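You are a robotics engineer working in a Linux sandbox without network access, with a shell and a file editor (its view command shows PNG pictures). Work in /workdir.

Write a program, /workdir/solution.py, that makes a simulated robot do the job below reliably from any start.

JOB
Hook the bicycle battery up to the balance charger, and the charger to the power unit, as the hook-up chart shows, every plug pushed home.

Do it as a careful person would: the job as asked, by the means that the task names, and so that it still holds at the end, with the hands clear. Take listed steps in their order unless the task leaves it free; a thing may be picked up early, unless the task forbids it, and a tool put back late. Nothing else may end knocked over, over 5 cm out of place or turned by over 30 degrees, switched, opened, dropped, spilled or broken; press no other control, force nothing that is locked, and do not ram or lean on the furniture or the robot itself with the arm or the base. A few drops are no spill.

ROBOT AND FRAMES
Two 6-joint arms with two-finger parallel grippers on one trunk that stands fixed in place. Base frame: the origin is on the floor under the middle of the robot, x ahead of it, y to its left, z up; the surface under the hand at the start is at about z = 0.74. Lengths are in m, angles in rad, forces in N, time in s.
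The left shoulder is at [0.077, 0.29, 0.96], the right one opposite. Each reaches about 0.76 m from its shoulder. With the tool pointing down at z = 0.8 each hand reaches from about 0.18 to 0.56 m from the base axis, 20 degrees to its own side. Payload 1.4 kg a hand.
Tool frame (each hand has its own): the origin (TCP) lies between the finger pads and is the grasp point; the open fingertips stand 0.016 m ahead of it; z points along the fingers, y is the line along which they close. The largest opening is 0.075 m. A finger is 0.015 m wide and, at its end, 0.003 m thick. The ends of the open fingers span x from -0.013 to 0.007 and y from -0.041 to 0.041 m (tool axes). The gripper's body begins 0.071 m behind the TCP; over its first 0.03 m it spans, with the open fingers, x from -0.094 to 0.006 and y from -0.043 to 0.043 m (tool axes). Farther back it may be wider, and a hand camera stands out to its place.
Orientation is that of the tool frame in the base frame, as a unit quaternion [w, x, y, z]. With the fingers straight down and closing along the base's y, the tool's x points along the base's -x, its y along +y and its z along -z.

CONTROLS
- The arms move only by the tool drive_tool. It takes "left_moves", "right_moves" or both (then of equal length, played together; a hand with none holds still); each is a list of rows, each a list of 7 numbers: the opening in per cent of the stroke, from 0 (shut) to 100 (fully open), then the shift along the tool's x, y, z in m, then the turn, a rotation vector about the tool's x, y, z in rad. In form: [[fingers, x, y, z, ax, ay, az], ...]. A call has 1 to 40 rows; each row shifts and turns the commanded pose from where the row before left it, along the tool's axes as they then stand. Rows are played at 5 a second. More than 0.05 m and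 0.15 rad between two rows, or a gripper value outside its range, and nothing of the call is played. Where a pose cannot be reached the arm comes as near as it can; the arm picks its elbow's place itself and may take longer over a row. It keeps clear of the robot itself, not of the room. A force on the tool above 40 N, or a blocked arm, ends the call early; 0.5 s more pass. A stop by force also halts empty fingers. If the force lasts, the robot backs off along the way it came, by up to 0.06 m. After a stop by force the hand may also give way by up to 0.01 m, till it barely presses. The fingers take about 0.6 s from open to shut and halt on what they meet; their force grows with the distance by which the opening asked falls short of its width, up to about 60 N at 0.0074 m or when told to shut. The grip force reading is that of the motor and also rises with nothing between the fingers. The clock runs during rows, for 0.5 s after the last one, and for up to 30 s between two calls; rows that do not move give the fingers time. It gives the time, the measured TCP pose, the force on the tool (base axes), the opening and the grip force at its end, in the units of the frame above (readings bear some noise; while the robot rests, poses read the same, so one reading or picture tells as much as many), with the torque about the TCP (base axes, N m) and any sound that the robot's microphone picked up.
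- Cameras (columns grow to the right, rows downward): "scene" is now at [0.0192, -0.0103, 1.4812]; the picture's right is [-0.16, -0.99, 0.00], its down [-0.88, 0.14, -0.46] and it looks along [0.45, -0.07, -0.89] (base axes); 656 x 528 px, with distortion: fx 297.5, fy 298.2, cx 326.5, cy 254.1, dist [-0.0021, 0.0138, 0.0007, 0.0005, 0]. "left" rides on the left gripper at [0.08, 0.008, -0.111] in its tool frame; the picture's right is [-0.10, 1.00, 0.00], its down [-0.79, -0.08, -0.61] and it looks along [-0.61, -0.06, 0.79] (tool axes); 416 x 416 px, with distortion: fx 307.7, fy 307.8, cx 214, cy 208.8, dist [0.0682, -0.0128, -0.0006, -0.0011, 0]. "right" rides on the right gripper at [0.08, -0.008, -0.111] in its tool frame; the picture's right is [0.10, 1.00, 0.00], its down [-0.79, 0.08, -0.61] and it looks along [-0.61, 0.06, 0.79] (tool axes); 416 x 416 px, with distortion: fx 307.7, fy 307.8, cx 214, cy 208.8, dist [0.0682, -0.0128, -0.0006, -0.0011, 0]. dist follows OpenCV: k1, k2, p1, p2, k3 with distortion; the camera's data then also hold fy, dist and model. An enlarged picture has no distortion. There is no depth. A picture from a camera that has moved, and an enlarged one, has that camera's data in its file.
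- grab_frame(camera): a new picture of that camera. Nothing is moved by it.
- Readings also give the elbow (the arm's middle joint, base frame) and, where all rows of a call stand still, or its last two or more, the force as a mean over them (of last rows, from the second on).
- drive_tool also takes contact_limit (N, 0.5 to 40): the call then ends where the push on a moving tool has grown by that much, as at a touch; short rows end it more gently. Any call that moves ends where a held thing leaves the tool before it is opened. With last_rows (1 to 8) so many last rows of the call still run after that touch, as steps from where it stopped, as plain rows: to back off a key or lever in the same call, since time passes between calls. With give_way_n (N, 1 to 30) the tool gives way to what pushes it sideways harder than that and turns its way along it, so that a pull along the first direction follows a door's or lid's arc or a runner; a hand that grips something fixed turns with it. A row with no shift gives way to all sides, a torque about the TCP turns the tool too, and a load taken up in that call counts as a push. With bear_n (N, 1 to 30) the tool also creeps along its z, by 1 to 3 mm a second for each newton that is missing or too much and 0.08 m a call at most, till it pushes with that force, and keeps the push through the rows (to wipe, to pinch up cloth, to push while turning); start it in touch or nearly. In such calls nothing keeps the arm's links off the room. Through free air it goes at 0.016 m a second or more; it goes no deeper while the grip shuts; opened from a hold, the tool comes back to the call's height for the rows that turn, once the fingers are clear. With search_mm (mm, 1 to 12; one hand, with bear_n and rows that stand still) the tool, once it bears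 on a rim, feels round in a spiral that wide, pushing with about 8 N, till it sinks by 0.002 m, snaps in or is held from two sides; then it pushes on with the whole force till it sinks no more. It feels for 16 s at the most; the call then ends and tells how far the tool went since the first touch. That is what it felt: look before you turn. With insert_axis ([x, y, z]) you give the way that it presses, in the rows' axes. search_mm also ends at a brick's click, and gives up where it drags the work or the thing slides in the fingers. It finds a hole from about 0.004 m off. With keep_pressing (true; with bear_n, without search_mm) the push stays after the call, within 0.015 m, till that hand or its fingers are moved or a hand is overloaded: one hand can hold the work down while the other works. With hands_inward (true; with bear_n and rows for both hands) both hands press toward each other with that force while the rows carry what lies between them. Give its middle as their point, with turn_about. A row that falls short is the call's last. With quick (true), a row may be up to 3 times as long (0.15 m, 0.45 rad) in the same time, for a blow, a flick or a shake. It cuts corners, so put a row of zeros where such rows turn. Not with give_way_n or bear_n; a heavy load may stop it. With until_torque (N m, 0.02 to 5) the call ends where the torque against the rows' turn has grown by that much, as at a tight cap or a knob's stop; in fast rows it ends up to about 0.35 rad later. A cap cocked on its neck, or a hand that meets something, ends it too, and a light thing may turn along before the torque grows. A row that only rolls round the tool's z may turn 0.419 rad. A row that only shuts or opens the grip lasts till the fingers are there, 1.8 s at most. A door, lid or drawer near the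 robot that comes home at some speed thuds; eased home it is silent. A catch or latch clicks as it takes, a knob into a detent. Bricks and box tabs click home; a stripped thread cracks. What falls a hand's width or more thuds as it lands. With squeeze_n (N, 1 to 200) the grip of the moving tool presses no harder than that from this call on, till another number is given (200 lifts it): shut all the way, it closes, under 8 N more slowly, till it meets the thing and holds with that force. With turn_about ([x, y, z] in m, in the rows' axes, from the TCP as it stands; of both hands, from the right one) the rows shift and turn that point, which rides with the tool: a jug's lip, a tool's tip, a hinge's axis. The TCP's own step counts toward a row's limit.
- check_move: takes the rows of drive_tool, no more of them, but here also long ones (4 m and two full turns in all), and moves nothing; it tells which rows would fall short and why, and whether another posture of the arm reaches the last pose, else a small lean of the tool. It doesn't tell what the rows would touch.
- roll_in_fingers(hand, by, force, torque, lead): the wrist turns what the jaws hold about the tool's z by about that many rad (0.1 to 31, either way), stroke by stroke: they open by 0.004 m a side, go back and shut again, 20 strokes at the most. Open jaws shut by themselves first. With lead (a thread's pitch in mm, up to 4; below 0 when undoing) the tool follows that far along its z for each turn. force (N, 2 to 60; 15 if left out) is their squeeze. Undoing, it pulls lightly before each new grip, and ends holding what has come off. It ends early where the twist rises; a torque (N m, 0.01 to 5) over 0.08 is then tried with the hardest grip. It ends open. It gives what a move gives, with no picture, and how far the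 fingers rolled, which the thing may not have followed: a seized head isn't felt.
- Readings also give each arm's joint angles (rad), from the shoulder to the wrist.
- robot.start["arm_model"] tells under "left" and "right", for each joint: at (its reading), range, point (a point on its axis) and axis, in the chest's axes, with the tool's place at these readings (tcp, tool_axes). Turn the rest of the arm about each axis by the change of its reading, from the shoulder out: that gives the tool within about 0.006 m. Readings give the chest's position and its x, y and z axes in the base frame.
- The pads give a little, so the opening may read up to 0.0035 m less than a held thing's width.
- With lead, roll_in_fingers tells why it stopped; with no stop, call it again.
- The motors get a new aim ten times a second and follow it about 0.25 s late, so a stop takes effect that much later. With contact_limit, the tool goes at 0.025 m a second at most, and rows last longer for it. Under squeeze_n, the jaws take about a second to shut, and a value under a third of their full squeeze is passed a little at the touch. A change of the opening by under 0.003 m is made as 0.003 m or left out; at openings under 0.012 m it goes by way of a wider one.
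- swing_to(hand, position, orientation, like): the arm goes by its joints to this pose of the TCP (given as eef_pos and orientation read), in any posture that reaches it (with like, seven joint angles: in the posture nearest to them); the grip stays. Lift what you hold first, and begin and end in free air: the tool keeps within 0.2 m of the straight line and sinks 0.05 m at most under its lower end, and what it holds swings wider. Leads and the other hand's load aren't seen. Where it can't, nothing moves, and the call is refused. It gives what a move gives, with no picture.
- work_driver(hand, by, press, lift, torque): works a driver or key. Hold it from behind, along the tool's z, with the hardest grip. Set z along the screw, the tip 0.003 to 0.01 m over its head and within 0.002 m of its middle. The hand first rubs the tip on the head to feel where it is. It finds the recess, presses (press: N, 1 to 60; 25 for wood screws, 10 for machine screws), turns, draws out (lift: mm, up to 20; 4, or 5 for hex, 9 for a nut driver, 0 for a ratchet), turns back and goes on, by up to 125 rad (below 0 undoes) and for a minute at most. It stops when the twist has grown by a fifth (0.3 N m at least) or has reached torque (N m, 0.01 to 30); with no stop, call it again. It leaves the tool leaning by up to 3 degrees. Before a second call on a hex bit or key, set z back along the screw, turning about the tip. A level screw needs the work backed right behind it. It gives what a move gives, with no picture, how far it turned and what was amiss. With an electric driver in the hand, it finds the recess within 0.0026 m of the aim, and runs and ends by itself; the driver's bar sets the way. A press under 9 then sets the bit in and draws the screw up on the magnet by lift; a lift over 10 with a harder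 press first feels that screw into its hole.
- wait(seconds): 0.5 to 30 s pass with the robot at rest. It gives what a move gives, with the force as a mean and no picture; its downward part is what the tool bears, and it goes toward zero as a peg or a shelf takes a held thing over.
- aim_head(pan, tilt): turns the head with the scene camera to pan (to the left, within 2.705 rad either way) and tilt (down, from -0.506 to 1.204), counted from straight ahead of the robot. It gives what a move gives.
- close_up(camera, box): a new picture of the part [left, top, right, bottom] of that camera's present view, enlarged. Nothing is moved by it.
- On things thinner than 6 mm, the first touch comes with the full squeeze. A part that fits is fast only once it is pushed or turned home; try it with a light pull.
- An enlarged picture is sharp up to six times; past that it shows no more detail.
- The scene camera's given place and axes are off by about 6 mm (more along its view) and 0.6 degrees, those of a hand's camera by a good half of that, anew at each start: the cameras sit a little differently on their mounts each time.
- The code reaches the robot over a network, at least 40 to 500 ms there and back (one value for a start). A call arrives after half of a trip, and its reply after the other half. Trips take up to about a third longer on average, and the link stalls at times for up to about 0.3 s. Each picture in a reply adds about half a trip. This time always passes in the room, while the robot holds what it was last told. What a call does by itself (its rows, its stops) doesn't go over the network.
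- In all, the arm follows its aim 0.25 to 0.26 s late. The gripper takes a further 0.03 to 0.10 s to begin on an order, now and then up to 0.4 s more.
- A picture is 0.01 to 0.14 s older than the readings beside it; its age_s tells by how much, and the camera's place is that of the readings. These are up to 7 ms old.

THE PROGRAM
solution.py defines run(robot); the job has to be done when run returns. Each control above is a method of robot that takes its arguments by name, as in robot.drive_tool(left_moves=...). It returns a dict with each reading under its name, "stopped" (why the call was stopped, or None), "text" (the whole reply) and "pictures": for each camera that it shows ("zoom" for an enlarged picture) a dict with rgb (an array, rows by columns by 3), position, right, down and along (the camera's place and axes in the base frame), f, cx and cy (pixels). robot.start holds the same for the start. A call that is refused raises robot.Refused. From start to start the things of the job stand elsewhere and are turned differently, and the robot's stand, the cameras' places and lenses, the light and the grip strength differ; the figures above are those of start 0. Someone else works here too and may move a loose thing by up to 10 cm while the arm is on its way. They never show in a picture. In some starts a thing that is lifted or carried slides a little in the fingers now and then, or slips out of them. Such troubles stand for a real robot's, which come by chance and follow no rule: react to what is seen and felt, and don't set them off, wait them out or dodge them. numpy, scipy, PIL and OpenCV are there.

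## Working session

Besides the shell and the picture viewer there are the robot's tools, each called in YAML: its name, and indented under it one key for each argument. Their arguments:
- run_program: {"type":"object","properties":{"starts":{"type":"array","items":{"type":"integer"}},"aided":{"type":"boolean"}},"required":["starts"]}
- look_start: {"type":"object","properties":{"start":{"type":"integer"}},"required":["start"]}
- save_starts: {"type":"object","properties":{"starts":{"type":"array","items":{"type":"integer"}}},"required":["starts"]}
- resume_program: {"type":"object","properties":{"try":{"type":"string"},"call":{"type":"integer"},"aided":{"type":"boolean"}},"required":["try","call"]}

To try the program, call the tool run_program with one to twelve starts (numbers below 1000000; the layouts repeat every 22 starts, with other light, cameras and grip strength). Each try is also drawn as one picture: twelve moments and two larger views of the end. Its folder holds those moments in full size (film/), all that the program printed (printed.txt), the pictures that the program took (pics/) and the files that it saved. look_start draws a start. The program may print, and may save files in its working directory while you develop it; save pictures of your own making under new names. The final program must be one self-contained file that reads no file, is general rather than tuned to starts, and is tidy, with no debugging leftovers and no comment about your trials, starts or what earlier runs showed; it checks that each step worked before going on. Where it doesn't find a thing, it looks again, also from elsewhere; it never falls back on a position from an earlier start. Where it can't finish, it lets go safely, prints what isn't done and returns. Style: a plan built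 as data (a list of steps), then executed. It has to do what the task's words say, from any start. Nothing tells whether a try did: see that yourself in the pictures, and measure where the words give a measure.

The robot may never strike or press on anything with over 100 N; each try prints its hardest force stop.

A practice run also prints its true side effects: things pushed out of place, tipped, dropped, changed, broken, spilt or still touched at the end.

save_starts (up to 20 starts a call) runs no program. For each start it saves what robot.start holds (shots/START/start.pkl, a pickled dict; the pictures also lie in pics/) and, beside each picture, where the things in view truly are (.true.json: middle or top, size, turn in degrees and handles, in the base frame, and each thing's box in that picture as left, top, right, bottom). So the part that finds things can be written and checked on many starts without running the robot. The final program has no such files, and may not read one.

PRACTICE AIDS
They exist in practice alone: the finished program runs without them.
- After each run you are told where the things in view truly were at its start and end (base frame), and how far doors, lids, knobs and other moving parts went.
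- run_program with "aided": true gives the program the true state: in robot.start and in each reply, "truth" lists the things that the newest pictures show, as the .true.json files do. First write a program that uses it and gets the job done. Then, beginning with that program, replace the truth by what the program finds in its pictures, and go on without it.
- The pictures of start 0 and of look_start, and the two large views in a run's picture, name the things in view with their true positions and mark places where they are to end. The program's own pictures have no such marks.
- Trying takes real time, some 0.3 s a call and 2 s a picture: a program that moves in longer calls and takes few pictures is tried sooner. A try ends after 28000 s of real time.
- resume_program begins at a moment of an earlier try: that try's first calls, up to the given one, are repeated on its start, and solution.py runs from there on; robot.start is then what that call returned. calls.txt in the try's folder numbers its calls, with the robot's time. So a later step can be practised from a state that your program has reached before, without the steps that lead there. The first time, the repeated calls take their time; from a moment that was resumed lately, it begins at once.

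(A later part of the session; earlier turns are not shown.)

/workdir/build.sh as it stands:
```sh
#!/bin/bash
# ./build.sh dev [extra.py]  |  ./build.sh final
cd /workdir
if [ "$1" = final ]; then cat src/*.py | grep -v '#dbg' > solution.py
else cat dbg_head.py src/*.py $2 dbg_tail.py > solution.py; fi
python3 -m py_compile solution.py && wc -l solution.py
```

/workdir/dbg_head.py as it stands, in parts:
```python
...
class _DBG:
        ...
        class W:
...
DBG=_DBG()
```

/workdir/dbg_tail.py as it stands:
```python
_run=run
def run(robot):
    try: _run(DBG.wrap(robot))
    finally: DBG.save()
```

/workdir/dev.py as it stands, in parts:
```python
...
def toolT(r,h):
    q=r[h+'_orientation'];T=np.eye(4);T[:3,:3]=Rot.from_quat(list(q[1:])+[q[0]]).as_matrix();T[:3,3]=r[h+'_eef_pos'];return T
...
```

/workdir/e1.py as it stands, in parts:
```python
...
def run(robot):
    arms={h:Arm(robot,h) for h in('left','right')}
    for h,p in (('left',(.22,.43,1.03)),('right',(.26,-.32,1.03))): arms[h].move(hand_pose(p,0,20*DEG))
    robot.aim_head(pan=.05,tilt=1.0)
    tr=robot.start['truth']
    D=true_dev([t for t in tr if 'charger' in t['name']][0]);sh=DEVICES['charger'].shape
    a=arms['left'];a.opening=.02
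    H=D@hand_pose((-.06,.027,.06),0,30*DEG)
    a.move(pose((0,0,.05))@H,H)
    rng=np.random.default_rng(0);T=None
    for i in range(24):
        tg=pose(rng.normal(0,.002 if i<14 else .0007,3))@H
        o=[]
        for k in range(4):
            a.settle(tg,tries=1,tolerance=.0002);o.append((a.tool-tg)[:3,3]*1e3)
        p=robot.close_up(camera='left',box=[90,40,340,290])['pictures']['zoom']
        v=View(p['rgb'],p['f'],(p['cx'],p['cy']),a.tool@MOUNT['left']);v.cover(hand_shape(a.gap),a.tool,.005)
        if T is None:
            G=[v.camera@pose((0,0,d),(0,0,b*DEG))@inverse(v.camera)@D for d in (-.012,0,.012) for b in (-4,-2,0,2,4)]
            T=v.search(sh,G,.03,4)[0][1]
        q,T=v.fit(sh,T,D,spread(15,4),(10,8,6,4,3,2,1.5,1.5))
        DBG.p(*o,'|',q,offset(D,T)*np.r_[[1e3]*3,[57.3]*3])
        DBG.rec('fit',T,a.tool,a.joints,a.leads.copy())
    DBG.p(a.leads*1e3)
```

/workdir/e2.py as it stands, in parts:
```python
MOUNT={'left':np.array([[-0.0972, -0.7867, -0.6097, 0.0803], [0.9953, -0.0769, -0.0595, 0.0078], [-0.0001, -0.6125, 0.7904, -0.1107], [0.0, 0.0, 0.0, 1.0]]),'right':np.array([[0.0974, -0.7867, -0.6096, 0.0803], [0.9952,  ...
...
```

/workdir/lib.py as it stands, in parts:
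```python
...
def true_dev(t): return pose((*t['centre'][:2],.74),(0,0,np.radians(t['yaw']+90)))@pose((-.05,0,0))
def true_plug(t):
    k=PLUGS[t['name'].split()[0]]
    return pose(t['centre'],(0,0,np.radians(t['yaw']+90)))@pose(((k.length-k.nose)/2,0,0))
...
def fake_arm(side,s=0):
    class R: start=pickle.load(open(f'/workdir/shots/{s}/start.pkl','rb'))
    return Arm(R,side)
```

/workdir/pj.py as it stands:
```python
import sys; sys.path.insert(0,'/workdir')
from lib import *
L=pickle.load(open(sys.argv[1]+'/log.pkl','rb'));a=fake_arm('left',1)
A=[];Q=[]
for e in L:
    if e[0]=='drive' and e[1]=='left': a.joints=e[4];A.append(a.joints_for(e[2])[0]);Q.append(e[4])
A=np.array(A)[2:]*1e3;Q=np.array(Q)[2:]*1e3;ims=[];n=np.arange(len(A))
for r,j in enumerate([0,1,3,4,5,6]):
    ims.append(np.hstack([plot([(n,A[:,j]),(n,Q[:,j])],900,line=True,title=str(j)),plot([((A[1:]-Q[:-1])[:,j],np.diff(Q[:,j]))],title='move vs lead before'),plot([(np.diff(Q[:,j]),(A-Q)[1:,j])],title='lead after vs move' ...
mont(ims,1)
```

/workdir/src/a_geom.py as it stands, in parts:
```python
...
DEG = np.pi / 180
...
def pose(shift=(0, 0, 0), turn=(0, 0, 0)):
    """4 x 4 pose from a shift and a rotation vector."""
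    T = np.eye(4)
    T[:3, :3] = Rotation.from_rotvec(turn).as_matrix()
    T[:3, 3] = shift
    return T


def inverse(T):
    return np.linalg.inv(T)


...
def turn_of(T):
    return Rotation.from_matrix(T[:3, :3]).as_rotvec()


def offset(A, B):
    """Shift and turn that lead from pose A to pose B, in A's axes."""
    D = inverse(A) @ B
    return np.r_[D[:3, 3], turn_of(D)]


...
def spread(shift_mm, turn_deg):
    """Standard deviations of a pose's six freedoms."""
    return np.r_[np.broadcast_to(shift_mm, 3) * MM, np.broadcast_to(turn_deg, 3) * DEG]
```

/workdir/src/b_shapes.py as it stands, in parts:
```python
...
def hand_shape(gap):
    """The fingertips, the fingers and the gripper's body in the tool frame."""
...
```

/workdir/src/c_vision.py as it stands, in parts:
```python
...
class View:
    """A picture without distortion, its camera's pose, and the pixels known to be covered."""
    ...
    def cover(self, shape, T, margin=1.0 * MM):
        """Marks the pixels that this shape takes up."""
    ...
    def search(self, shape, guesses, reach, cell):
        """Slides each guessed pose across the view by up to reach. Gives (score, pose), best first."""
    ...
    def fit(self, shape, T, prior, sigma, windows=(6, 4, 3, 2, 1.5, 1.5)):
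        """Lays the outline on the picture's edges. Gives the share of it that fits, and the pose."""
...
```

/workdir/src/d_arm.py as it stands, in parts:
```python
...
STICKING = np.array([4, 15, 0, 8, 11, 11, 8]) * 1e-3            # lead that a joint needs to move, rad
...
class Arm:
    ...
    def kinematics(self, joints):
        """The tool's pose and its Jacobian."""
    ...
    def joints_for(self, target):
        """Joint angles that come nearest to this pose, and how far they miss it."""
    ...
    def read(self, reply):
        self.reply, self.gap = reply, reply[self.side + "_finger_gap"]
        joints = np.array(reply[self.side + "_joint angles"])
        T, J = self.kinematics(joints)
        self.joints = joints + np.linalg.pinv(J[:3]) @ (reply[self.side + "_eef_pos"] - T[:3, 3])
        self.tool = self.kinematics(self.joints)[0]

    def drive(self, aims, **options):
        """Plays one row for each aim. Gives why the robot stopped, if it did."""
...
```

run_program:
  starts: [1]
  aided: true

```text
start 1: the program ran to its end; ended at 144 s after 104 calls; force stops 0; side effects: none; picture: runs/011_start1/film.png
truly, at the start (base frame, m): red lead middle [0.305, 0.249, 0.743]; red plug middle [0.419, 0.285, 0.746], turned -96.0 degrees; red plug middle [0.409, 0.191, 0.746], turned -96.0 degrees; black lead middle [0.297, 0.068, 0.743]; black plug middle [0.407, 0.117, 0.746], turned -89.0 degrees; black plug middle [0.408, 0.023, 0.746], turned -89.0 degrees; yellow lead middle [0.274, -0.084, 0.743]; yellow plug middle [0.382, -0.038, 0.746], turned -91.0 degrees; yellow plug middle [0.381, -0.132, 0.746], turned -91.0 degrees; white lead middle [0.347, -0.252, 0.743]; white plug middle [0.451, -0.199, 0.746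], turned -87.0 degrees; white plug middle [0.456, -0.293, 0.746], turned -87.0 degrees; green power unit middle [0.555, 0.225, 0.775], turned -90.0 degrees; blue balance charger middle [0.544, -0.018, 0.761], turned -89.0 degrees; grey bicycle battery middle [0.554, -0.233, 0.78], turned -88.0 degrees; teal cell middle [0.315, 0.423, 0.755], turned -90.0 degrees
truly, at the end (base frame, m): red lead middle [0.305, 0.249, 0.743]; red plug middle [0.419, 0.285, 0.746], turned -96.0 degrees; red plug middle [0.409, 0.191, 0.746], turned -96.0 degrees; black lead middle [0.297, 0.068, 0.743]; black plug middle [0.407, 0.117, 0.746], turned -89.0 degrees; black plug middle [0.408, 0.023, 0.746], turned -89.0 degrees; yellow lead middle [0.274, -0.084, 0.743]; yellow plug middle [0.382, -0.038, 0.746], turned -91.0 degrees; yellow plug middle [0.381, -0.132, 0.746], turned -91.0 degrees; white lead middle [0.347, -0.252, 0.743]; white plug middle [0.451, -0.199, 0.746], turned -87.0 degrees; white plug middle [0.456, -0.293, 0.746], turned -87.0 degrees; blue balance charger middle [0.544, -0.018, 0.761], turned -89.0 degrees; green power unit middle [0.555, 0.225, 0.775], turned -90.0 degrees; grey bicycle battery middle [0.554, -0.233, 0.78], turned -88.0 degrees; hook-up chart middle [0.736, 0.037, 0.873], turned -88.0 degrees
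```

```bash
cd /workdir && python3 pj.py runs/011_start1
```

```text
(no output)
```

View /workdir/v/a.png

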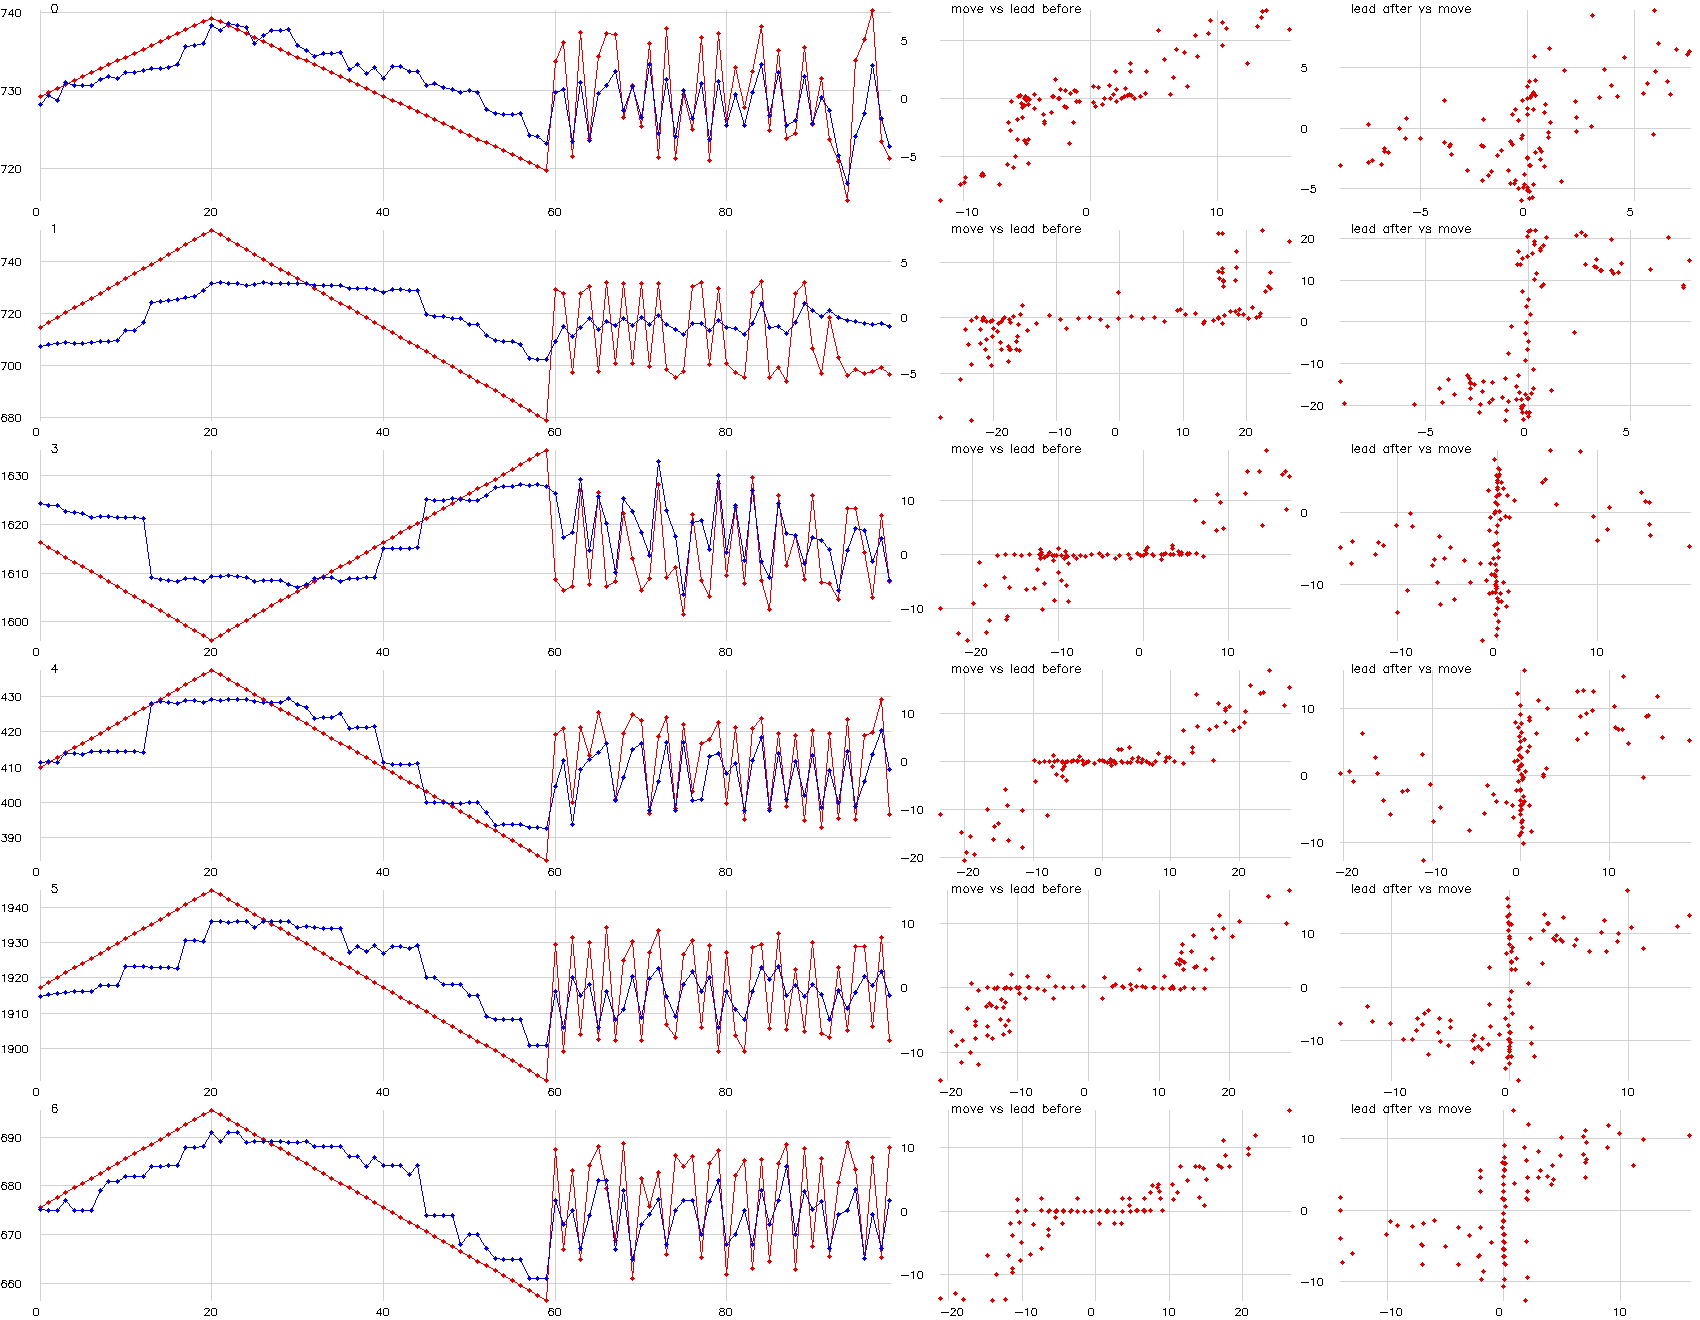

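```bash
cd /workdir && cat > /tmp/m.py <<'E'
import sys; sys.path.insert(0,'/workdir')
from lib import *
L=pickle.load(open('runs/011_start1/log.pkl','rb'));a=fake_arm('left',1)
np.set_printoptions(precision=1)
for e in [e for e in L if e[0]=='drive' and e[1]=='left'][2:62]:
    r=e[6];a.joints=e[4];q=a.joints_for(toolT(r,'left'))[0];A=a.joints_for(e[2])[0];k=[0,1,3,4,5,6]
    print((np.array(r['left_joint angles'])*1e3).round().astype(int)[k],(q*1e3-np.array(r['left_joint angles'])*1e3)[k],np.array(r['left_eef_pos'])*1e3,(A-q)[k]*1e3,r['left_ft_force'])
E
python3 /tmp/m.py
```

```text
[ 728  707 1625  412 1915  675] [-0.   0.4 -1.  -0.6 -1.  -0.5] [432.1   8.5 800.9] [ 1.3  7.2 -7.7 -1.5  3.3  1.1] [-0.6, -1.5, -0.3]
[ 730  709 1625  412 1915  675] [-1.1 -1.3 -0.6 -1.3 -1.  -1.6] [431.8   8.2 800.7] [ 0.8  8.8 -9.1  0.6  4.7  3.2] [-1.7, 1.7, 0.3]
[ 730  709 1625  412 1915  675] [-1.7 -1.  -0.6 -1.4 -0.8 -0.2] [432.    8.4 800.6] [  2.   10.4 -10.1   2.    5.9   2.8] [-0.7, -0.4, 0.7]
[ 731  709 1623  414 1916  677] [ 0.3 -0.3 -0.1 -0.7  0.4 -1.4] [431.2   7.7 800.6] [-0.5 11.6 -9.6  0.7  5.   3. ] [-3.4, 3.5, 0.3]
[ 731  709 1623  414 1916  675] [-0.4 -0.7 -0.3 -0.3  0.2 -0.1] [431.4   7.9 800.8] [  0.6  13.8 -10.4   1.7   6.6   4.6] [-1.5, 1.7, -0.1]
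[ 731  709 1623  414 1916  675] [-0.4 -0.4 -1.3  0.4  0.2 -0.1] [431.5   7.8 800.9] [  1.1  15.4 -10.5   2.4   8.    5.6] [-1.4, 2.1, 0.3]
[ 731  709 1621  414 1916  675] [-0.4 -0.2  0.9  0.1  0.2 -0.1] [431.5   7.8 800.8] [  1.6  17.1 -11.6   4.1   9.4   6.6] [-1.3, 1.1, 0.4]
[ 731  709 1621  414 1918  679] [ 0.1  0.3  0.2  1.  -0.8  0.5] [431.4   7.6 800.7] [  1.6  18.4 -11.9   4.5   9.7   3. ] [-1.4, 2.2, 0.7]
[ 731  709 1621  414 1918  681] [ 0.6  0.5 -0.2  1.4 -0.6 -1. ] [431.3   7.4 800.7] [  1.6  20.1 -12.5   5.5  10.9   3.6] [-1.3, 1.2, 0.6]
[ 731  710 1621  414 1918  681] [ 0.3 -0.3 -0.1  0.9 -0.7 -1.3] [431.4   7.5 800.6] [  2.4  21.8 -13.6   7.3  12.4   4.9] [-0.6, 0.6, 0.2]
[ 733  714 1621  414 1923  682] [-0.5 -1.   1.9 -1.3  0.8  0.1] [431.2   8.3 798.9] [  1.8  20.4 -16.7  11.    7.2   3.4] [-0.5, 2.3, 1.5]
[ 733  714 1621  414 1923  682] [-0.5 -1.   1.9 -1.3  0.8  0.1] [431.2   8.3 798.9] [  2.3  22.3 -17.7  12.4   8.6   4.4] [-1.9, 2.9, 1.2]
[ 733  716 1621  414 1923  682] [-0.2  0.2  0.9 -0.9  0.9 -1.1] [430.9   8.4 797.7] [  2.4  20.9 -17.7  13.3   9.9   6.7] [-1.2, 1.9, 0.3]
[ 733  724 1609  428 1923  684] [-0.1  0.8 -1.   1.5  0.7  1.1] [430.7   8.3 796.7] [ 2.8 14.1 -4.7 -1.7 11.5  3.4] [-0.3, 1.7, 0.6]
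[ 733  724 1609  429 1923  684] [-0.1  0.9 -1.   0.5  0.7  1.1] [430.7   8.3 796.7] [ 3.3 16.  -5.7 -0.4 12.9  4.4] [-2.1, 1.8, -0.8]
[ 733  724 1609  429 1923  684] [ 0.1  1.5 -1.2  0.2  0.8  1.3] [430.7   8.2 796.5] [ 3.6 17.3 -6.5  1.4 14.2  5.3] [-0.7, 1.1, 1.2]
[ 733  724 1609  429 1923  684] [ 0.6  1.9 -1.6  0.2  0.9  1.8] [430.6   8.  796.4] [ 3.7 18.7 -7.2  2.7 15.4  5.8] [-1.9, 1.9, 1.8]
[ 737  726 1609  429 1930  688] [-2.   0.2 -0.1 -0.1 -1.3 -1.5] [430.3   8.4 796. ] [ 2.7 20.2 -9.6  4.4 12.   6. ] [-0.2, 2.1, 0.1]
[ 737  726 1609  429 1930  688] [-1.8  0.5 -0.5  0.1 -1.2 -1.3] [430.3   8.3 796. ] [  3.1  21.9 -10.2   5.5  13.3   6.9] [-0.7, 1.5, 0.4]
[ 737  728 1609  429 1930  688] [-0.8  1.2 -1.1 -0.4  0.6 -0.3] [430.1   8.2 795. ] [  2.5  21.  -10.6   7.4  12.8   6.9] [-0.9, 1.5, 2.0]
[ 738  731 1609  429 1936  691] [ 0.4 -1.   3.2 -3.7 -0.3 -1.8] [429.3   8.6 793.8] [  0.8  22.1 -15.9  12.1   9.1   6.3] [1.3, 0.3, 0.3]
[ 738  731 1609  429 1936  689] [-0.5  1.1  0.2 -0.2 -0.4 -0.2] [429.5   9.  793.5] [  1.3  18.2 -11.9   7.2   7.8   5.8] [-3.8, 2.8, 0.7]
[ 738  731 1609  429 1936  691] [ 0.2 -0.2  2.1 -1.9 -1.6 -1.4] [429.1   8.6 793.6] [  0.   17.6 -12.9   7.6   7.7   4. ] [-1.4, 2.5, 0.2]
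[ 738  731 1609  429 1936  691] [-0.1 -0.1  1.1 -1.  -1.7 -1.7] [429.3   8.6 793.8] [ -0.2  15.6 -10.8   5.3   6.4   3.3] [-0.5, 1.8, 0.6]
[ 738  731 1609  429 1936  689] [-0.6 -0.5  0.4 -0.1 -1.9 -0.2] [429.5   8.7 794.1] [-0.2 14.1 -9.1  3.   5.2  2.8] [2.2, -1.1, -0.8]
[ 737  731 1609  429 1934  689] [-0.7 -0.3  0.7 -2.2  1.3  0.2] [430.2   9.  794.1] [ 0.4 12.1 -8.4  3.7  2.6  1.3] [1.1, -2.3, -1.2]
[ 737  731 1609  429 1936  689] [-0.7  0.9 -0.7 -0.4 -1.9  0.8] [430.    8.9 793.8] [-0.1  9.  -6.   0.6  2.5 -0.2] [-0.3, 0.1, 0.1]
[ 738  731 1609  429 1936  689] [-1.   0.6 -0.7 -0.4 -2.1 -0.7] [429.8   8.7 793.9] [-1.2  7.4 -5.  -0.9  1.2  0.2] [-0.8, 1.7, 0.4]
[ 738  731 1609  429 1936  689] [-1.   0.6 -0.7 -0.4 -2.1 -0.7] [429.8   8.7 793.9] [-1.7  5.5 -4.  -2.3 -0.1 -0.8] [-0.5, 0.3, 0.4]
[ 738  731 1607  429 1936  689] [-0.9  0.5  0.7  0.5 -2.  -0.5] [429.8   8.6 794.1] [-2.4  3.8 -2.4 -4.5 -1.6 -1.9] [-1.0, 1.2, 0.0]
[ 737  731 1607  428 1934  689] [-1.5  0.1  1.1 -1.7 -0.5 -0.5] [430.7   8.7 794.3] [-1.3  2.2 -1.8 -2.6 -2.4 -2.9] [0.5, -0.1, -0.1]
[ 737  731 1609  428 1934  689] [-2.3  0.1 -0.3 -2.5 -0.8 -1.3] [430.9   9.  794.2] [-1.   0.4 -1.4 -3.2 -3.5 -3.1] [0.7, 0.5, 0.3]
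[ 735  730 1609  424 1934  688] [-1.1  1.9 -2.6  2.7 -1.1 -1.1] [431.4   9.  794.4] [-0.7 -2.3  1.9 -5.8 -4.6 -3.3] [0.4, -1.9, -0.5]
[ 735  730 1609  424 1934  688] [-0.6  1.6 -2.2  2.7 -0.9 -0.6] [431.2   8.9 794.4] [-1.7 -3.9  2.5 -7.2 -6.1 -4.8] [-1.2, -0.4, -1.3]
[ 735  730 1609  424 1934  688] [-0.6  1.6 -2.2  2.7 -0.9 -0.6] [431.2   8.9 794.4] [-2.2 -5.8  3.5 -8.6 -7.5 -5.8] [-0.1, -0.1, -0.6]
[ 735  730 1609  426 1934  688] [-0.4  1.5 -2.8  1.6 -0.9 -0.5] [431.2   8.8 794.6] [ -2.8  -7.5   5.1 -10.8  -9.   -7. ] [0.0, -1.4, -0.4]
[ 733  730 1609  421 1927  686] [-0.   0.5 -1.9  1.8  0.6 -1.9] [431.8   8.2 794.9] [-1.7 -8.4  5.2 -7.4 -4.8 -4.5] [1.7, -0.6, -0.5]
[ 733  730 1609  421 1929  686] [-0.   0.3 -2.   2.1 -1.4 -1.9] [431.8   8.2 795. ] [ -2.2 -10.    6.3  -9.1  -6.2  -5.5] [1.4, -2.7, -0.9]
[ 733  730 1609  421 1927  684] [-0.8 -0.  -0.5  0.7  0.3 -0.8] [431.9   8.6 794.8] [ -1.9 -11.6   5.8  -9.   -7.3  -5.7] [1.1, -1.5, -0.4]
[ 733  730 1609  421 1929  686] [-0.5 -0.4 -0.7  1.4 -1.5 -2.4] [431.8   8.5 795. ] [ -2.7 -13.1   7.  -11.1  -8.8  -7. ] [0.8, -0.7, -1.0]
[ 731  728 1616  412 1927  684] [ 0.7 -0.  -0.4 -1.4  0.3 -0.2] [432.3   8.5 794.4] [ -2.5 -13.3   0.7  -0.7 -10.   -8.2] [2.9, -2.7, -1.3]
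[ 733  728 1616  412 1929  684] [-0.3  0.7  0.2 -2.7 -1.7 -1.3] [432.    8.2 794. ] [ -3.9 -15.9   1.1  -0.8 -11.3  -8.1] [0.2, -1.3, -0.1]
[ 733  728 1616  412 1929  684] [-0.3  0.7  0.2 -2.7 -1.7 -1.3] [432.    8.2 794. ] [ -4.4 -17.8   2.1  -2.1 -12.7  -9.1] [0.5, -1.8, -0.8]
[ 731  728 1616  412 1929  682] [ 1.4  1.3 -1.5 -0.4 -0.3  0.3] [432.2   8.5 794.1] [ -4.7 -20.3   4.8  -5.8 -15.5  -9.8] [-0.2, -0.5, -1.3]
[ 733  728 1616  412 1929  684] [-0.6  1.1 -1.7 -0.1 -0.3 -1.7] [432.2   8.5 794.2] [ -5.2 -22.    5.9  -7.5 -16.9 -10.8] [0.1, -1.4, -0.4]
[ 731  719 1625  400 1920  674] [-0.9  0.2  0.8 -1.1 -1.7 -2.2] [432.2   8.1 796. ] [ -3.4 -13.9  -4.5   4.1  -7.9  -1.2] [0.7, -0.6, -1.0]
[ 731  719 1625  400 1920  674] [-0.5  0.  -0.4  0.3 -1.5 -1.9] [432.2   7.9 796.3] [ -4.2 -15.6  -2.3   1.4  -9.4  -2.5] [1.0, -1.7, -1.7]
[ 731  719 1625  400 1918  674] [-0.5  0.  -0.4  0.3  0.5 -1.9] [432.2   7.9 796.3] [ -4.7 -17.5  -1.3  -0.  -10.8  -3.5] [1.6, -0.9, -1.6]
[ 731  717 1625  400 1918  674] [-0.7  1.9 -1.   1.   0.4 -2. ] [432.3   7.9 796.5] [ -5.1 -19.2   0.3  -2.1 -12.1  -4.4] [1.0, -0.6, -0.9]
[ 730  717 1625  400 1918  668] [-0.5  1.2 -0.6  0.7 -0.3  1.1] [432.5   8.2 796.7] [ -4.8 -20.4   0.9  -3.2 -12.8  -2.5] [0.2, -1.8, -1.7]
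[ 730  716 1625  400 1915  670] [-0.1 -0.2 -0.7  0.7 -0.2 -0.4] [432.4   7.4 797.7] [ -5.6 -19.9   1.9  -4.5 -11.2  -4.1] [2.4, -1.4, -1.4]
[ 730  716 1625  400 1915  670] [-0.5 -0.2 -0.7  0.6 -0.3 -0.7] [432.5   7.5 797.7] [ -5.8 -21.8   2.9  -5.8 -12.5  -4.7] [1.6, -2.4, -1.6]
[ 728  712 1627  398 1909  667] [ 0.1 -0.4 -1.2 -0.9  1.3 -1.4] [433.2   7.  799.3] [ -4.8 -19.5   2.5  -3.7  -9.5  -2. ] [3.6, -3.9, -1.4]
[ 728  709 1628  394 1908  665] [-1.   0.2  0.4 -1.5 -0.  -0.8] [433.7   6.8 799.9] [ -4.2 -19.    0.9  -0.5  -8.6  -1.6] [2.9, -1.7, -1.1]
[ 728  709 1628  394 1908  665] [-1.2 -0.2  0.7 -1.4 -0.1 -1. ] [433.7   6.9 800. ] [ -4.6 -20.4   1.6  -1.9  -9.9  -2.4] [1.7, -1.8, -0.3]
[ 728  709 1628  394 1908  665] [-1.2 -0.2  0.7 -1.4 -0.1 -1. ] [433.7   6.9 800. ] [ -5.1 -22.3   2.6  -3.3 -11.2  -3.4] [0.7, -2.0, -1.2]
[ 728  707 1628  394 1908  665] [-1.   1.2 -0.2  0.  -0.  -0.8] [433.7   6.8 800.4] [ -5.7 -23.6   4.5  -6.1 -12.7  -4.6] [0.7, -0.9, -1.0]
[ 724  702 1628  393 1901  661] [ 0.2 -1.2  3.9 -5.2 -0.7 -1.7] [434.6   6.3 802.8] [ -3.4 -18.1   1.3  -1.3  -6.4  -0.7] [1.9, -2.9, -0.8]
[ 724  702 1628  393 1901  661] [-0.  -1.4  4.2 -5.  -0.4  0.2] [434.6   6.4 802.8] [ -3.7 -19.8   2.1  -2.8  -8.1  -3.6] [2.1, -2.0, -1.2]
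[ 723  702 1628  393 1901  661] [ 0.  -1.2  3.1 -4.4 -0.7 -0.7] [435.    6.6 803. ] [ -3.3 -21.8   4.2  -4.8  -9.1  -3.7] [1.4, -3.1, -1.6]
```

```bash
cd /workdir && python3 - <<'E'
s=open('e1.py').read()
s=s[:s.index("    rng=np")]+'''    rng=np.random.default_rng(0);T=None
    for A0,A1,n,hold in ((1.2,.3,4,1),(1.5,0.2,8,1),(2.5,.3,8,1),(2.5,.3,14,1),(4,.5,14,1),(1.5,.2,7,2)):
      E=[];F=[]
      for i in range(12):
        tg=pose(rng.normal(0,.0015,3))@H;goal=a.joints_for(tg)[0]
        a.drive([a.kinematics(goal+STICKING*x*(-1)**k*np.array([1,1,0,-1,1,1,1]))[0] for k,x in enumerate(np.linspace(A0,A1,n)) for _ in range(hold)]+[tg],quick=True) if A0>3 else a.drive([a.kinematics(goal+STICKING*x*(-1)**k*np.array([1,1,0,-1,1,1,1]))[0] for k,x in enumerate(np.linspace(A0,A1,n)) for _ in range(hold)]+[tg])
        E.append((a.tool-tg)[:3,3]*1e3)
        p=robot.close_up(camera='left',box=[90,40,340,290])['pictures']['zoom']
        v=View(p['rgb'],p['f'],(p['cx'],p['cy']),a.tool@MOUNT['left']);v.cover(hand_shape(a.gap),a.tool,.005)
        if T is None:
            G=[v.camera@pose((0,0,d),(0,0,b*DEG))@inverse(v.camera)@D for d in (-.012,0,.012) for b in (-4,-2,0,2,4)]
            T=v.search(sh,G,.03,4)[0][1]
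        q,T=v.fit(sh,T,D,spread(15,4),(10,8,6,4,3,2,1.5,1.5))
        F.append((D@inverse(T)@a.tool-tg)[:3,3]*1e3)
      DBG.p(A0,A1,n,hold,np.mean(E,0),np.std(E,0),'true',np.std(F,0))
'''
open('e2.py','w').write(s)
E
./build.sh dev e2.py
```

```text
463 solution.py
```

run_program:
  starts: [0,1]
  aided: true

```text
start 0: the program ran to its end; ended at 225 s after 148 calls; force stops 0; side effects: none; picture: runs/012_start0/film.png
truly, at the start (base frame, m): red lead middle [0.287, 0.139, 0.744]; red plug middle [0.371, 0.229, 0.746], turned -66.0 degrees; red plug middle [0.402, 0.144, 0.746], turned -64.0 degrees; black lead middle [0.295, 0.053, 0.745]; black plug middle [0.406, 0.089, 0.746], turned -96.0 degrees; black plug middle [0.403, -0.002, 0.746], turned -97.0 degrees; yellow lead middle [0.347, -0.05, 0.743]; yellow plug middle [0.464, -0.04, 0.746], turned -109.0 degrees; yellow plug middle [0.434, -0.129, 0.746], turned -109.0 degrees; white lead middle [0.345, -0.331, 0.743]; white plug middle [0.447, -0.272, 0.746], turned -83.0 degrees; white plug middle [0.457, -0.365, 0.746], turned -83.0 degrees; green power unit middle [0.555, 0.225, 0.775], turned -90.0 degrees; blue balance charger middle [0.555, -0.03, 0.761], turned -90.0 degrees; grey bicycle battery middle [0.54, -0.241, 0.78], turned -91.0 degrees; teal cell middle [0.315, 0.423, 0.755], turned -90.0 degrees
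truly, at the end (base frame, m): red lead middle [0.287, 0.139, 0.744]; red plug middle [0.371, 0.229, 0.746], turned -66.0 degrees; red plug middle [0.402, 0.144, 0.746], turned -64.0 degrees; black lead middle [0.295, 0.053, 0.745]; black plug middle [0.406, 0.089, 0.746], turned -96.0 degrees; black plug middle [0.403, -0.002, 0.746], turned -97.0 degrees; yellow lead middle [0.347, -0.05, 0.743]; yellow plug middle [0.464, -0.04, 0.746], turned -109.0 degrees; yellow plug middle [0.434, -0.129, 0.746], turned -109.0 degrees; white lead middle [0.345, -0.331, 0.743]; white plug middle [0.447, -0.272, 0.746], turned -83.0 degrees; white plug middle [0.457, -0.365, 0.746], turned -83.0 degrees; blue balance charger middle [0.555, -0.03, 0.761], turned -90.0 degrees; grey bicycle battery middle [0.54, -0.241, 0.78], turned -91.0 degrees; green power unit middle [0.555, 0.225, 0.775], turned -90.0 degrees; hook-up chart middle [0.758, 0.071, 0.873], turned -91.0 degrees

start 1: the program ran to its end; ended at 225 s after 148 calls; force stops 0; side effects: none; picture: runs/012_start1/film.png
truly, at the start (base frame, m): red lead middle [0.305, 0.249, 0.743]; red plug middle [0.419, 0.285, 0.746], turned -96.0 degrees; red plug middle [0.409, 0.191, 0.746], turned -96.0 degrees; black lead middle [0.297, 0.068, 0.743]; black plug middle [0.407, 0.117, 0.746], turned -89.0 degrees; black plug middle [0.408, 0.023, 0.746], turned -89.0 degrees; yellow lead middle [0.274, -0.084, 0.743]; yellow plug middle [0.382, -0.038, 0.746], turned -91.0 degrees; yellow plug middle [0.381, -0.132, 0.746], turned -91.0 degrees; white lead middle [0.347, -0.252, 0.743]; white plug middle [0.451, -0.199, 0.746], turned -87.0 degrees; white plug middle [0.456, -0.293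, 0.746], turned -87.0 degrees; green power unit middle [0.555, 0.225, 0.775], turned -90.0 degrees; blue balance charger middle [0.544, -0.018, 0.761], turned -89.0 degrees; grey bicycle battery middle [0.554, -0.233, 0.78], turned -88.0 degrees; teal cell middle [0.315, 0.423, 0.755], turned -90.0 degrees
truly, at the end (base frame, m): red lead middle [0.305, 0.249, 0.743]; red plug middle [0.419, 0.285, 0.746], turned -96.0 degrees; red plug middle [0.409, 0.191, 0.746], turned -96.0 degrees; black lead middle [0.297, 0.068, 0.743]; black plug middle [0.407, 0.117, 0.746], turned -89.0 degrees; black plug middle [0.408, 0.023, 0.746], turned -89.0 degrees; yellow lead middle [0.274, -0.084, 0.743]; yellow plug middle [0.382, -0.038, 0.746], turned -91.0 degrees; yellow plug middle [0.381, -0.132, 0.746], turned -91.0 degrees; white lead middle [0.347, -0.252, 0.743]; white plug middle [0.451, -0.199, 0.746], turned -87.0 degrees; white plug middle [0.456, -0.293, 0.746], turned -87.0 degrees; blue balance charger middle [0.544, -0.018, 0.761], turned -89.0 degrees; green power unit middle [0.555, 0.225, 0.775], turned -90.0 degrees; grey bicycle battery middle [0.554, -0.233, 0.78], turned -88.0 degrees; hook-up chart middle [0.736, 0.037, 0.873], turned -88.0 degrees
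```

```bash
cd /workdir && cat runs/012_start*/notes.txt
```

```text
[28 31] 1.20 0.30 4 1 [-0.43  0.97 -1.03] [0.99 0.6  1.15] true [1.4  1.09 1.21]
[52 61] 1.50 0.20 8 1 [-0.34  1.35 -2.62] [1.08 1.15 1.73] true [1.24 1.47 1.82]
[76 91] 2.50 0.30 8 1 [ 0.15  0.49 -1.79] [1.05 0.48 0.93] true [1.   0.57 1.03]
[100 136] 2.50 0.30 14 1 [-0.08  0.59 -1.98] [0.82 0.51 1.28] true [0.9  0.55 1.37]
[124 180] 4 0.50 14 1 [-0.16  0.07 -2.23] [1.08 0.72 0.76] true [0.93 0.9  0.84]
[148 225] 1.50 0.20 7 2 [ 0.46 -0.11 -2.55] [0.98 0.75 0.9 ] true [1.08 0.91 0.9 ]
[28 31] 1.20 0.30 4 1 [-1.39  0.58 -1.59] [1.   0.96 1.76] true [1.07 1.52 1.77]
[52 61] 1.50 0.20 8 1 [-2.24  0.29 -2.71] [0.68 0.86 1.64] true [0.92 1.16 1.76]
[76 91] 2.50 0.30 8 1 [-2.72 -0.44 -2.36] [0.43 0.59 0.66] true [0.5  0.8  0.63]
[100 136] 2.50 0.30 14 1 [-3.27 -0.95 -1.25] [0.88 0.79 0.57] true [0.8  0.87 0.44]
[124 180] 4 0.50 14 1 [-3.35 -1.11 -0.07] [0.61 0.83 0.57] true [0.51 0.83 0.58]
[148 224] 1.50 0.20 7 2 [-3.1  -1.44 -0.61] [0.94 0.47 1.29] true [1.26 0.8  1.33]
```

```bash
cd /workdir && cat > /tmp/m.py <<'E'
import sys; sys.path.insert(0,'/workdir')
from lib import *
DS=pickle.load(open('ds1.pkl','rb'))
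np.set_printoptions(precision=1)
R={'tool':[],'joint':[],'none':[]};RP={'tool':[],'joint':[],'none':[]}
def err(A,B): return np.r_[(A-B)[:3,3]*1e3,turn_of(A@inverse(B))/DEG]
for s in range(11):
  for h in('left','right'):
    a=fake_arm(h,s);D=[d for d in DS if d[0]=='dev' and d[1]==s and d[2]==h and d[7]>.85]
    ref=[d for d in D if 'charger' in d[8]['name'] and d[7]>.93]
    if not ref: continue
    o=[]
    for d in ref[:1]+[d for d in D if d is not ref[0]]+[d for d in DS if d[0]=='plug' and d[1]==s and d[2]==h and d[7]>.85]:
        a.read(d[10]);q=a.joints
        if d[0]=='dev':
            Wt=true_dev(d[8])@inverse(d[5])@d[9]
            if d is ref[0]: C=inverse(d[9])@Wt;dq=a.joints_for(Wt)[0]-q;print(s,h,dq/DEG,offset(pose(),C)*np.r_[[1e3]*3,[57.3]*3]);continue
            if 'charger' in d[8]['name']: continue
        for k,W in(('tool',d[9]@C),('joint',a.kinematics(q+dq)[0]),('none',d[9])):
            if d[0]=='dev': R[k].append(err(W,Wt))
            else: RP[k].append(err(W@inverse(d[9])@d[5],true_plug(d[8])))
for k in R: print(k,np.sqrt(np.mean(np.square(R[k]),0)),np.percentile(abs(np.array(RP[k])),68,0),np.percentile(abs(np.array(RP[k])),95,0))
E
python3 /tmp/m.py
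```

```text
0 left [ 1.4 -1.4  0.   2.1 -2.3  2.7  1. ] [-0.7 -3.  -5.8 -0.6 -2.8 -0.5]
0 right [ 1.4 -2.1  0.   3.2 -4.   0.9 -2.2] [ 0.1  4.9 -7.7 -1.4 -2.9 -2.3]
1 left [-2.4  4.   0.  -5.8  7.2 -1.5 -7.1] [ 2.  21.7 14.7 -2.8  5.1  6.9]
1 right [-2.1  2.5  0.  -2.5  3.6 -2.  -2.6] [  5.3 -14.2  11.    1.3   4.1  -2.1]
3 left [ 0.8 -1.4  0.   1.6 -1.3  0.5 -3.2] [ 1.4 -0.1 -4.7  0.3 -1.2  3.6]
3 right [ 0.3 -0.9  0.   3.  -3.   0.6 -2.5] [ 3.6 -1.6  2.8 -0.2 -0.9 -2.5]
4 left [-0.1  0.1  0.   0.2  0.7  0.7  1.8] [ 2.7  4.   0.9 -1.1  0.4 -1.5]
4 right [-0.7  1.9  0.  -2.6  3.3 -0.1 -4.7] [ 1.9 -8.6  5.9  1.5  2.1 -5.1]
5 left [-0.6 -1.1  0.   1.7 -1.  -1.   0.5] [ 2.3  3.4 -2.5  0.7  0.  -1.1]
5 right [ 1.  -0.8  0.   1.9 -2.3  2.1 -0.4] [ 0.6  2.3 -2.6  0.5 -2.1 -0.6]
6 left [-0.2  2.2  0.  -3.3  4.3  2.2 -0.8] [ 1.2  8.8  5.6 -3.5  1.8  1.8]
6 right [-0.6  0.1  0.   0.6 -0.1 -0.2  3.1] [ 2.6 -3.3  3.1  0.5  0.7  3.3]
8 left [-0.7  0.2  0.  -0.   0.6 -1.  -1.2] [2.1 5.1 1.7 0.1 1.1 0.9]
8 right [-1.1  0.9  0.  -0.7  1.5 -1.  -0.3] [ 3.6 -8.4  5.1  0.6  1.8  0.2]
9 left [ 0.1 -0.   0.  -0.1  1.1  0.1  0.4] [ 3.2  1.1 -1.3 -0.4  0.8  0. ]
9 right [ 1.  -1.1  0.   2.  -2.1  1.9 -1.7] [ 0.8  0.2 -3.8 -0.  -2.1 -1.9]
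10 left [ 1.6 -1.5  0.   1.6 -1.6  2.8  3.5] [-1.6 -4.5 -6.7 -0.3 -2.8 -2.9]
10 right [ 2.6 -1.3  0.   1.2 -1.6  3.6 -0.6] [-0.3  6.9 -8.3  0.4 -3.4 -2. ]
tool [3.4 5.7 2.3 1.3 1.9 0.7] [3.3 2.7 3.9 1.6 2.2 0.3] [ 8.  11.2  6.4  3.4  3.8  0.7]
joint [3.  4.7 2.6 0.5 2.  0.6] [2.4 3.  4.5 1.  2.  0.4] [4.4 7.1 6.5 2.6 3.5 0.6]
none [3.8 2.8 6.3 1.7 3.2 2.3] [3.8 4.9 9.2 1.7 3.8 2.1] [ 7.  12.  12.6  3.8  6.2  3.4]
```

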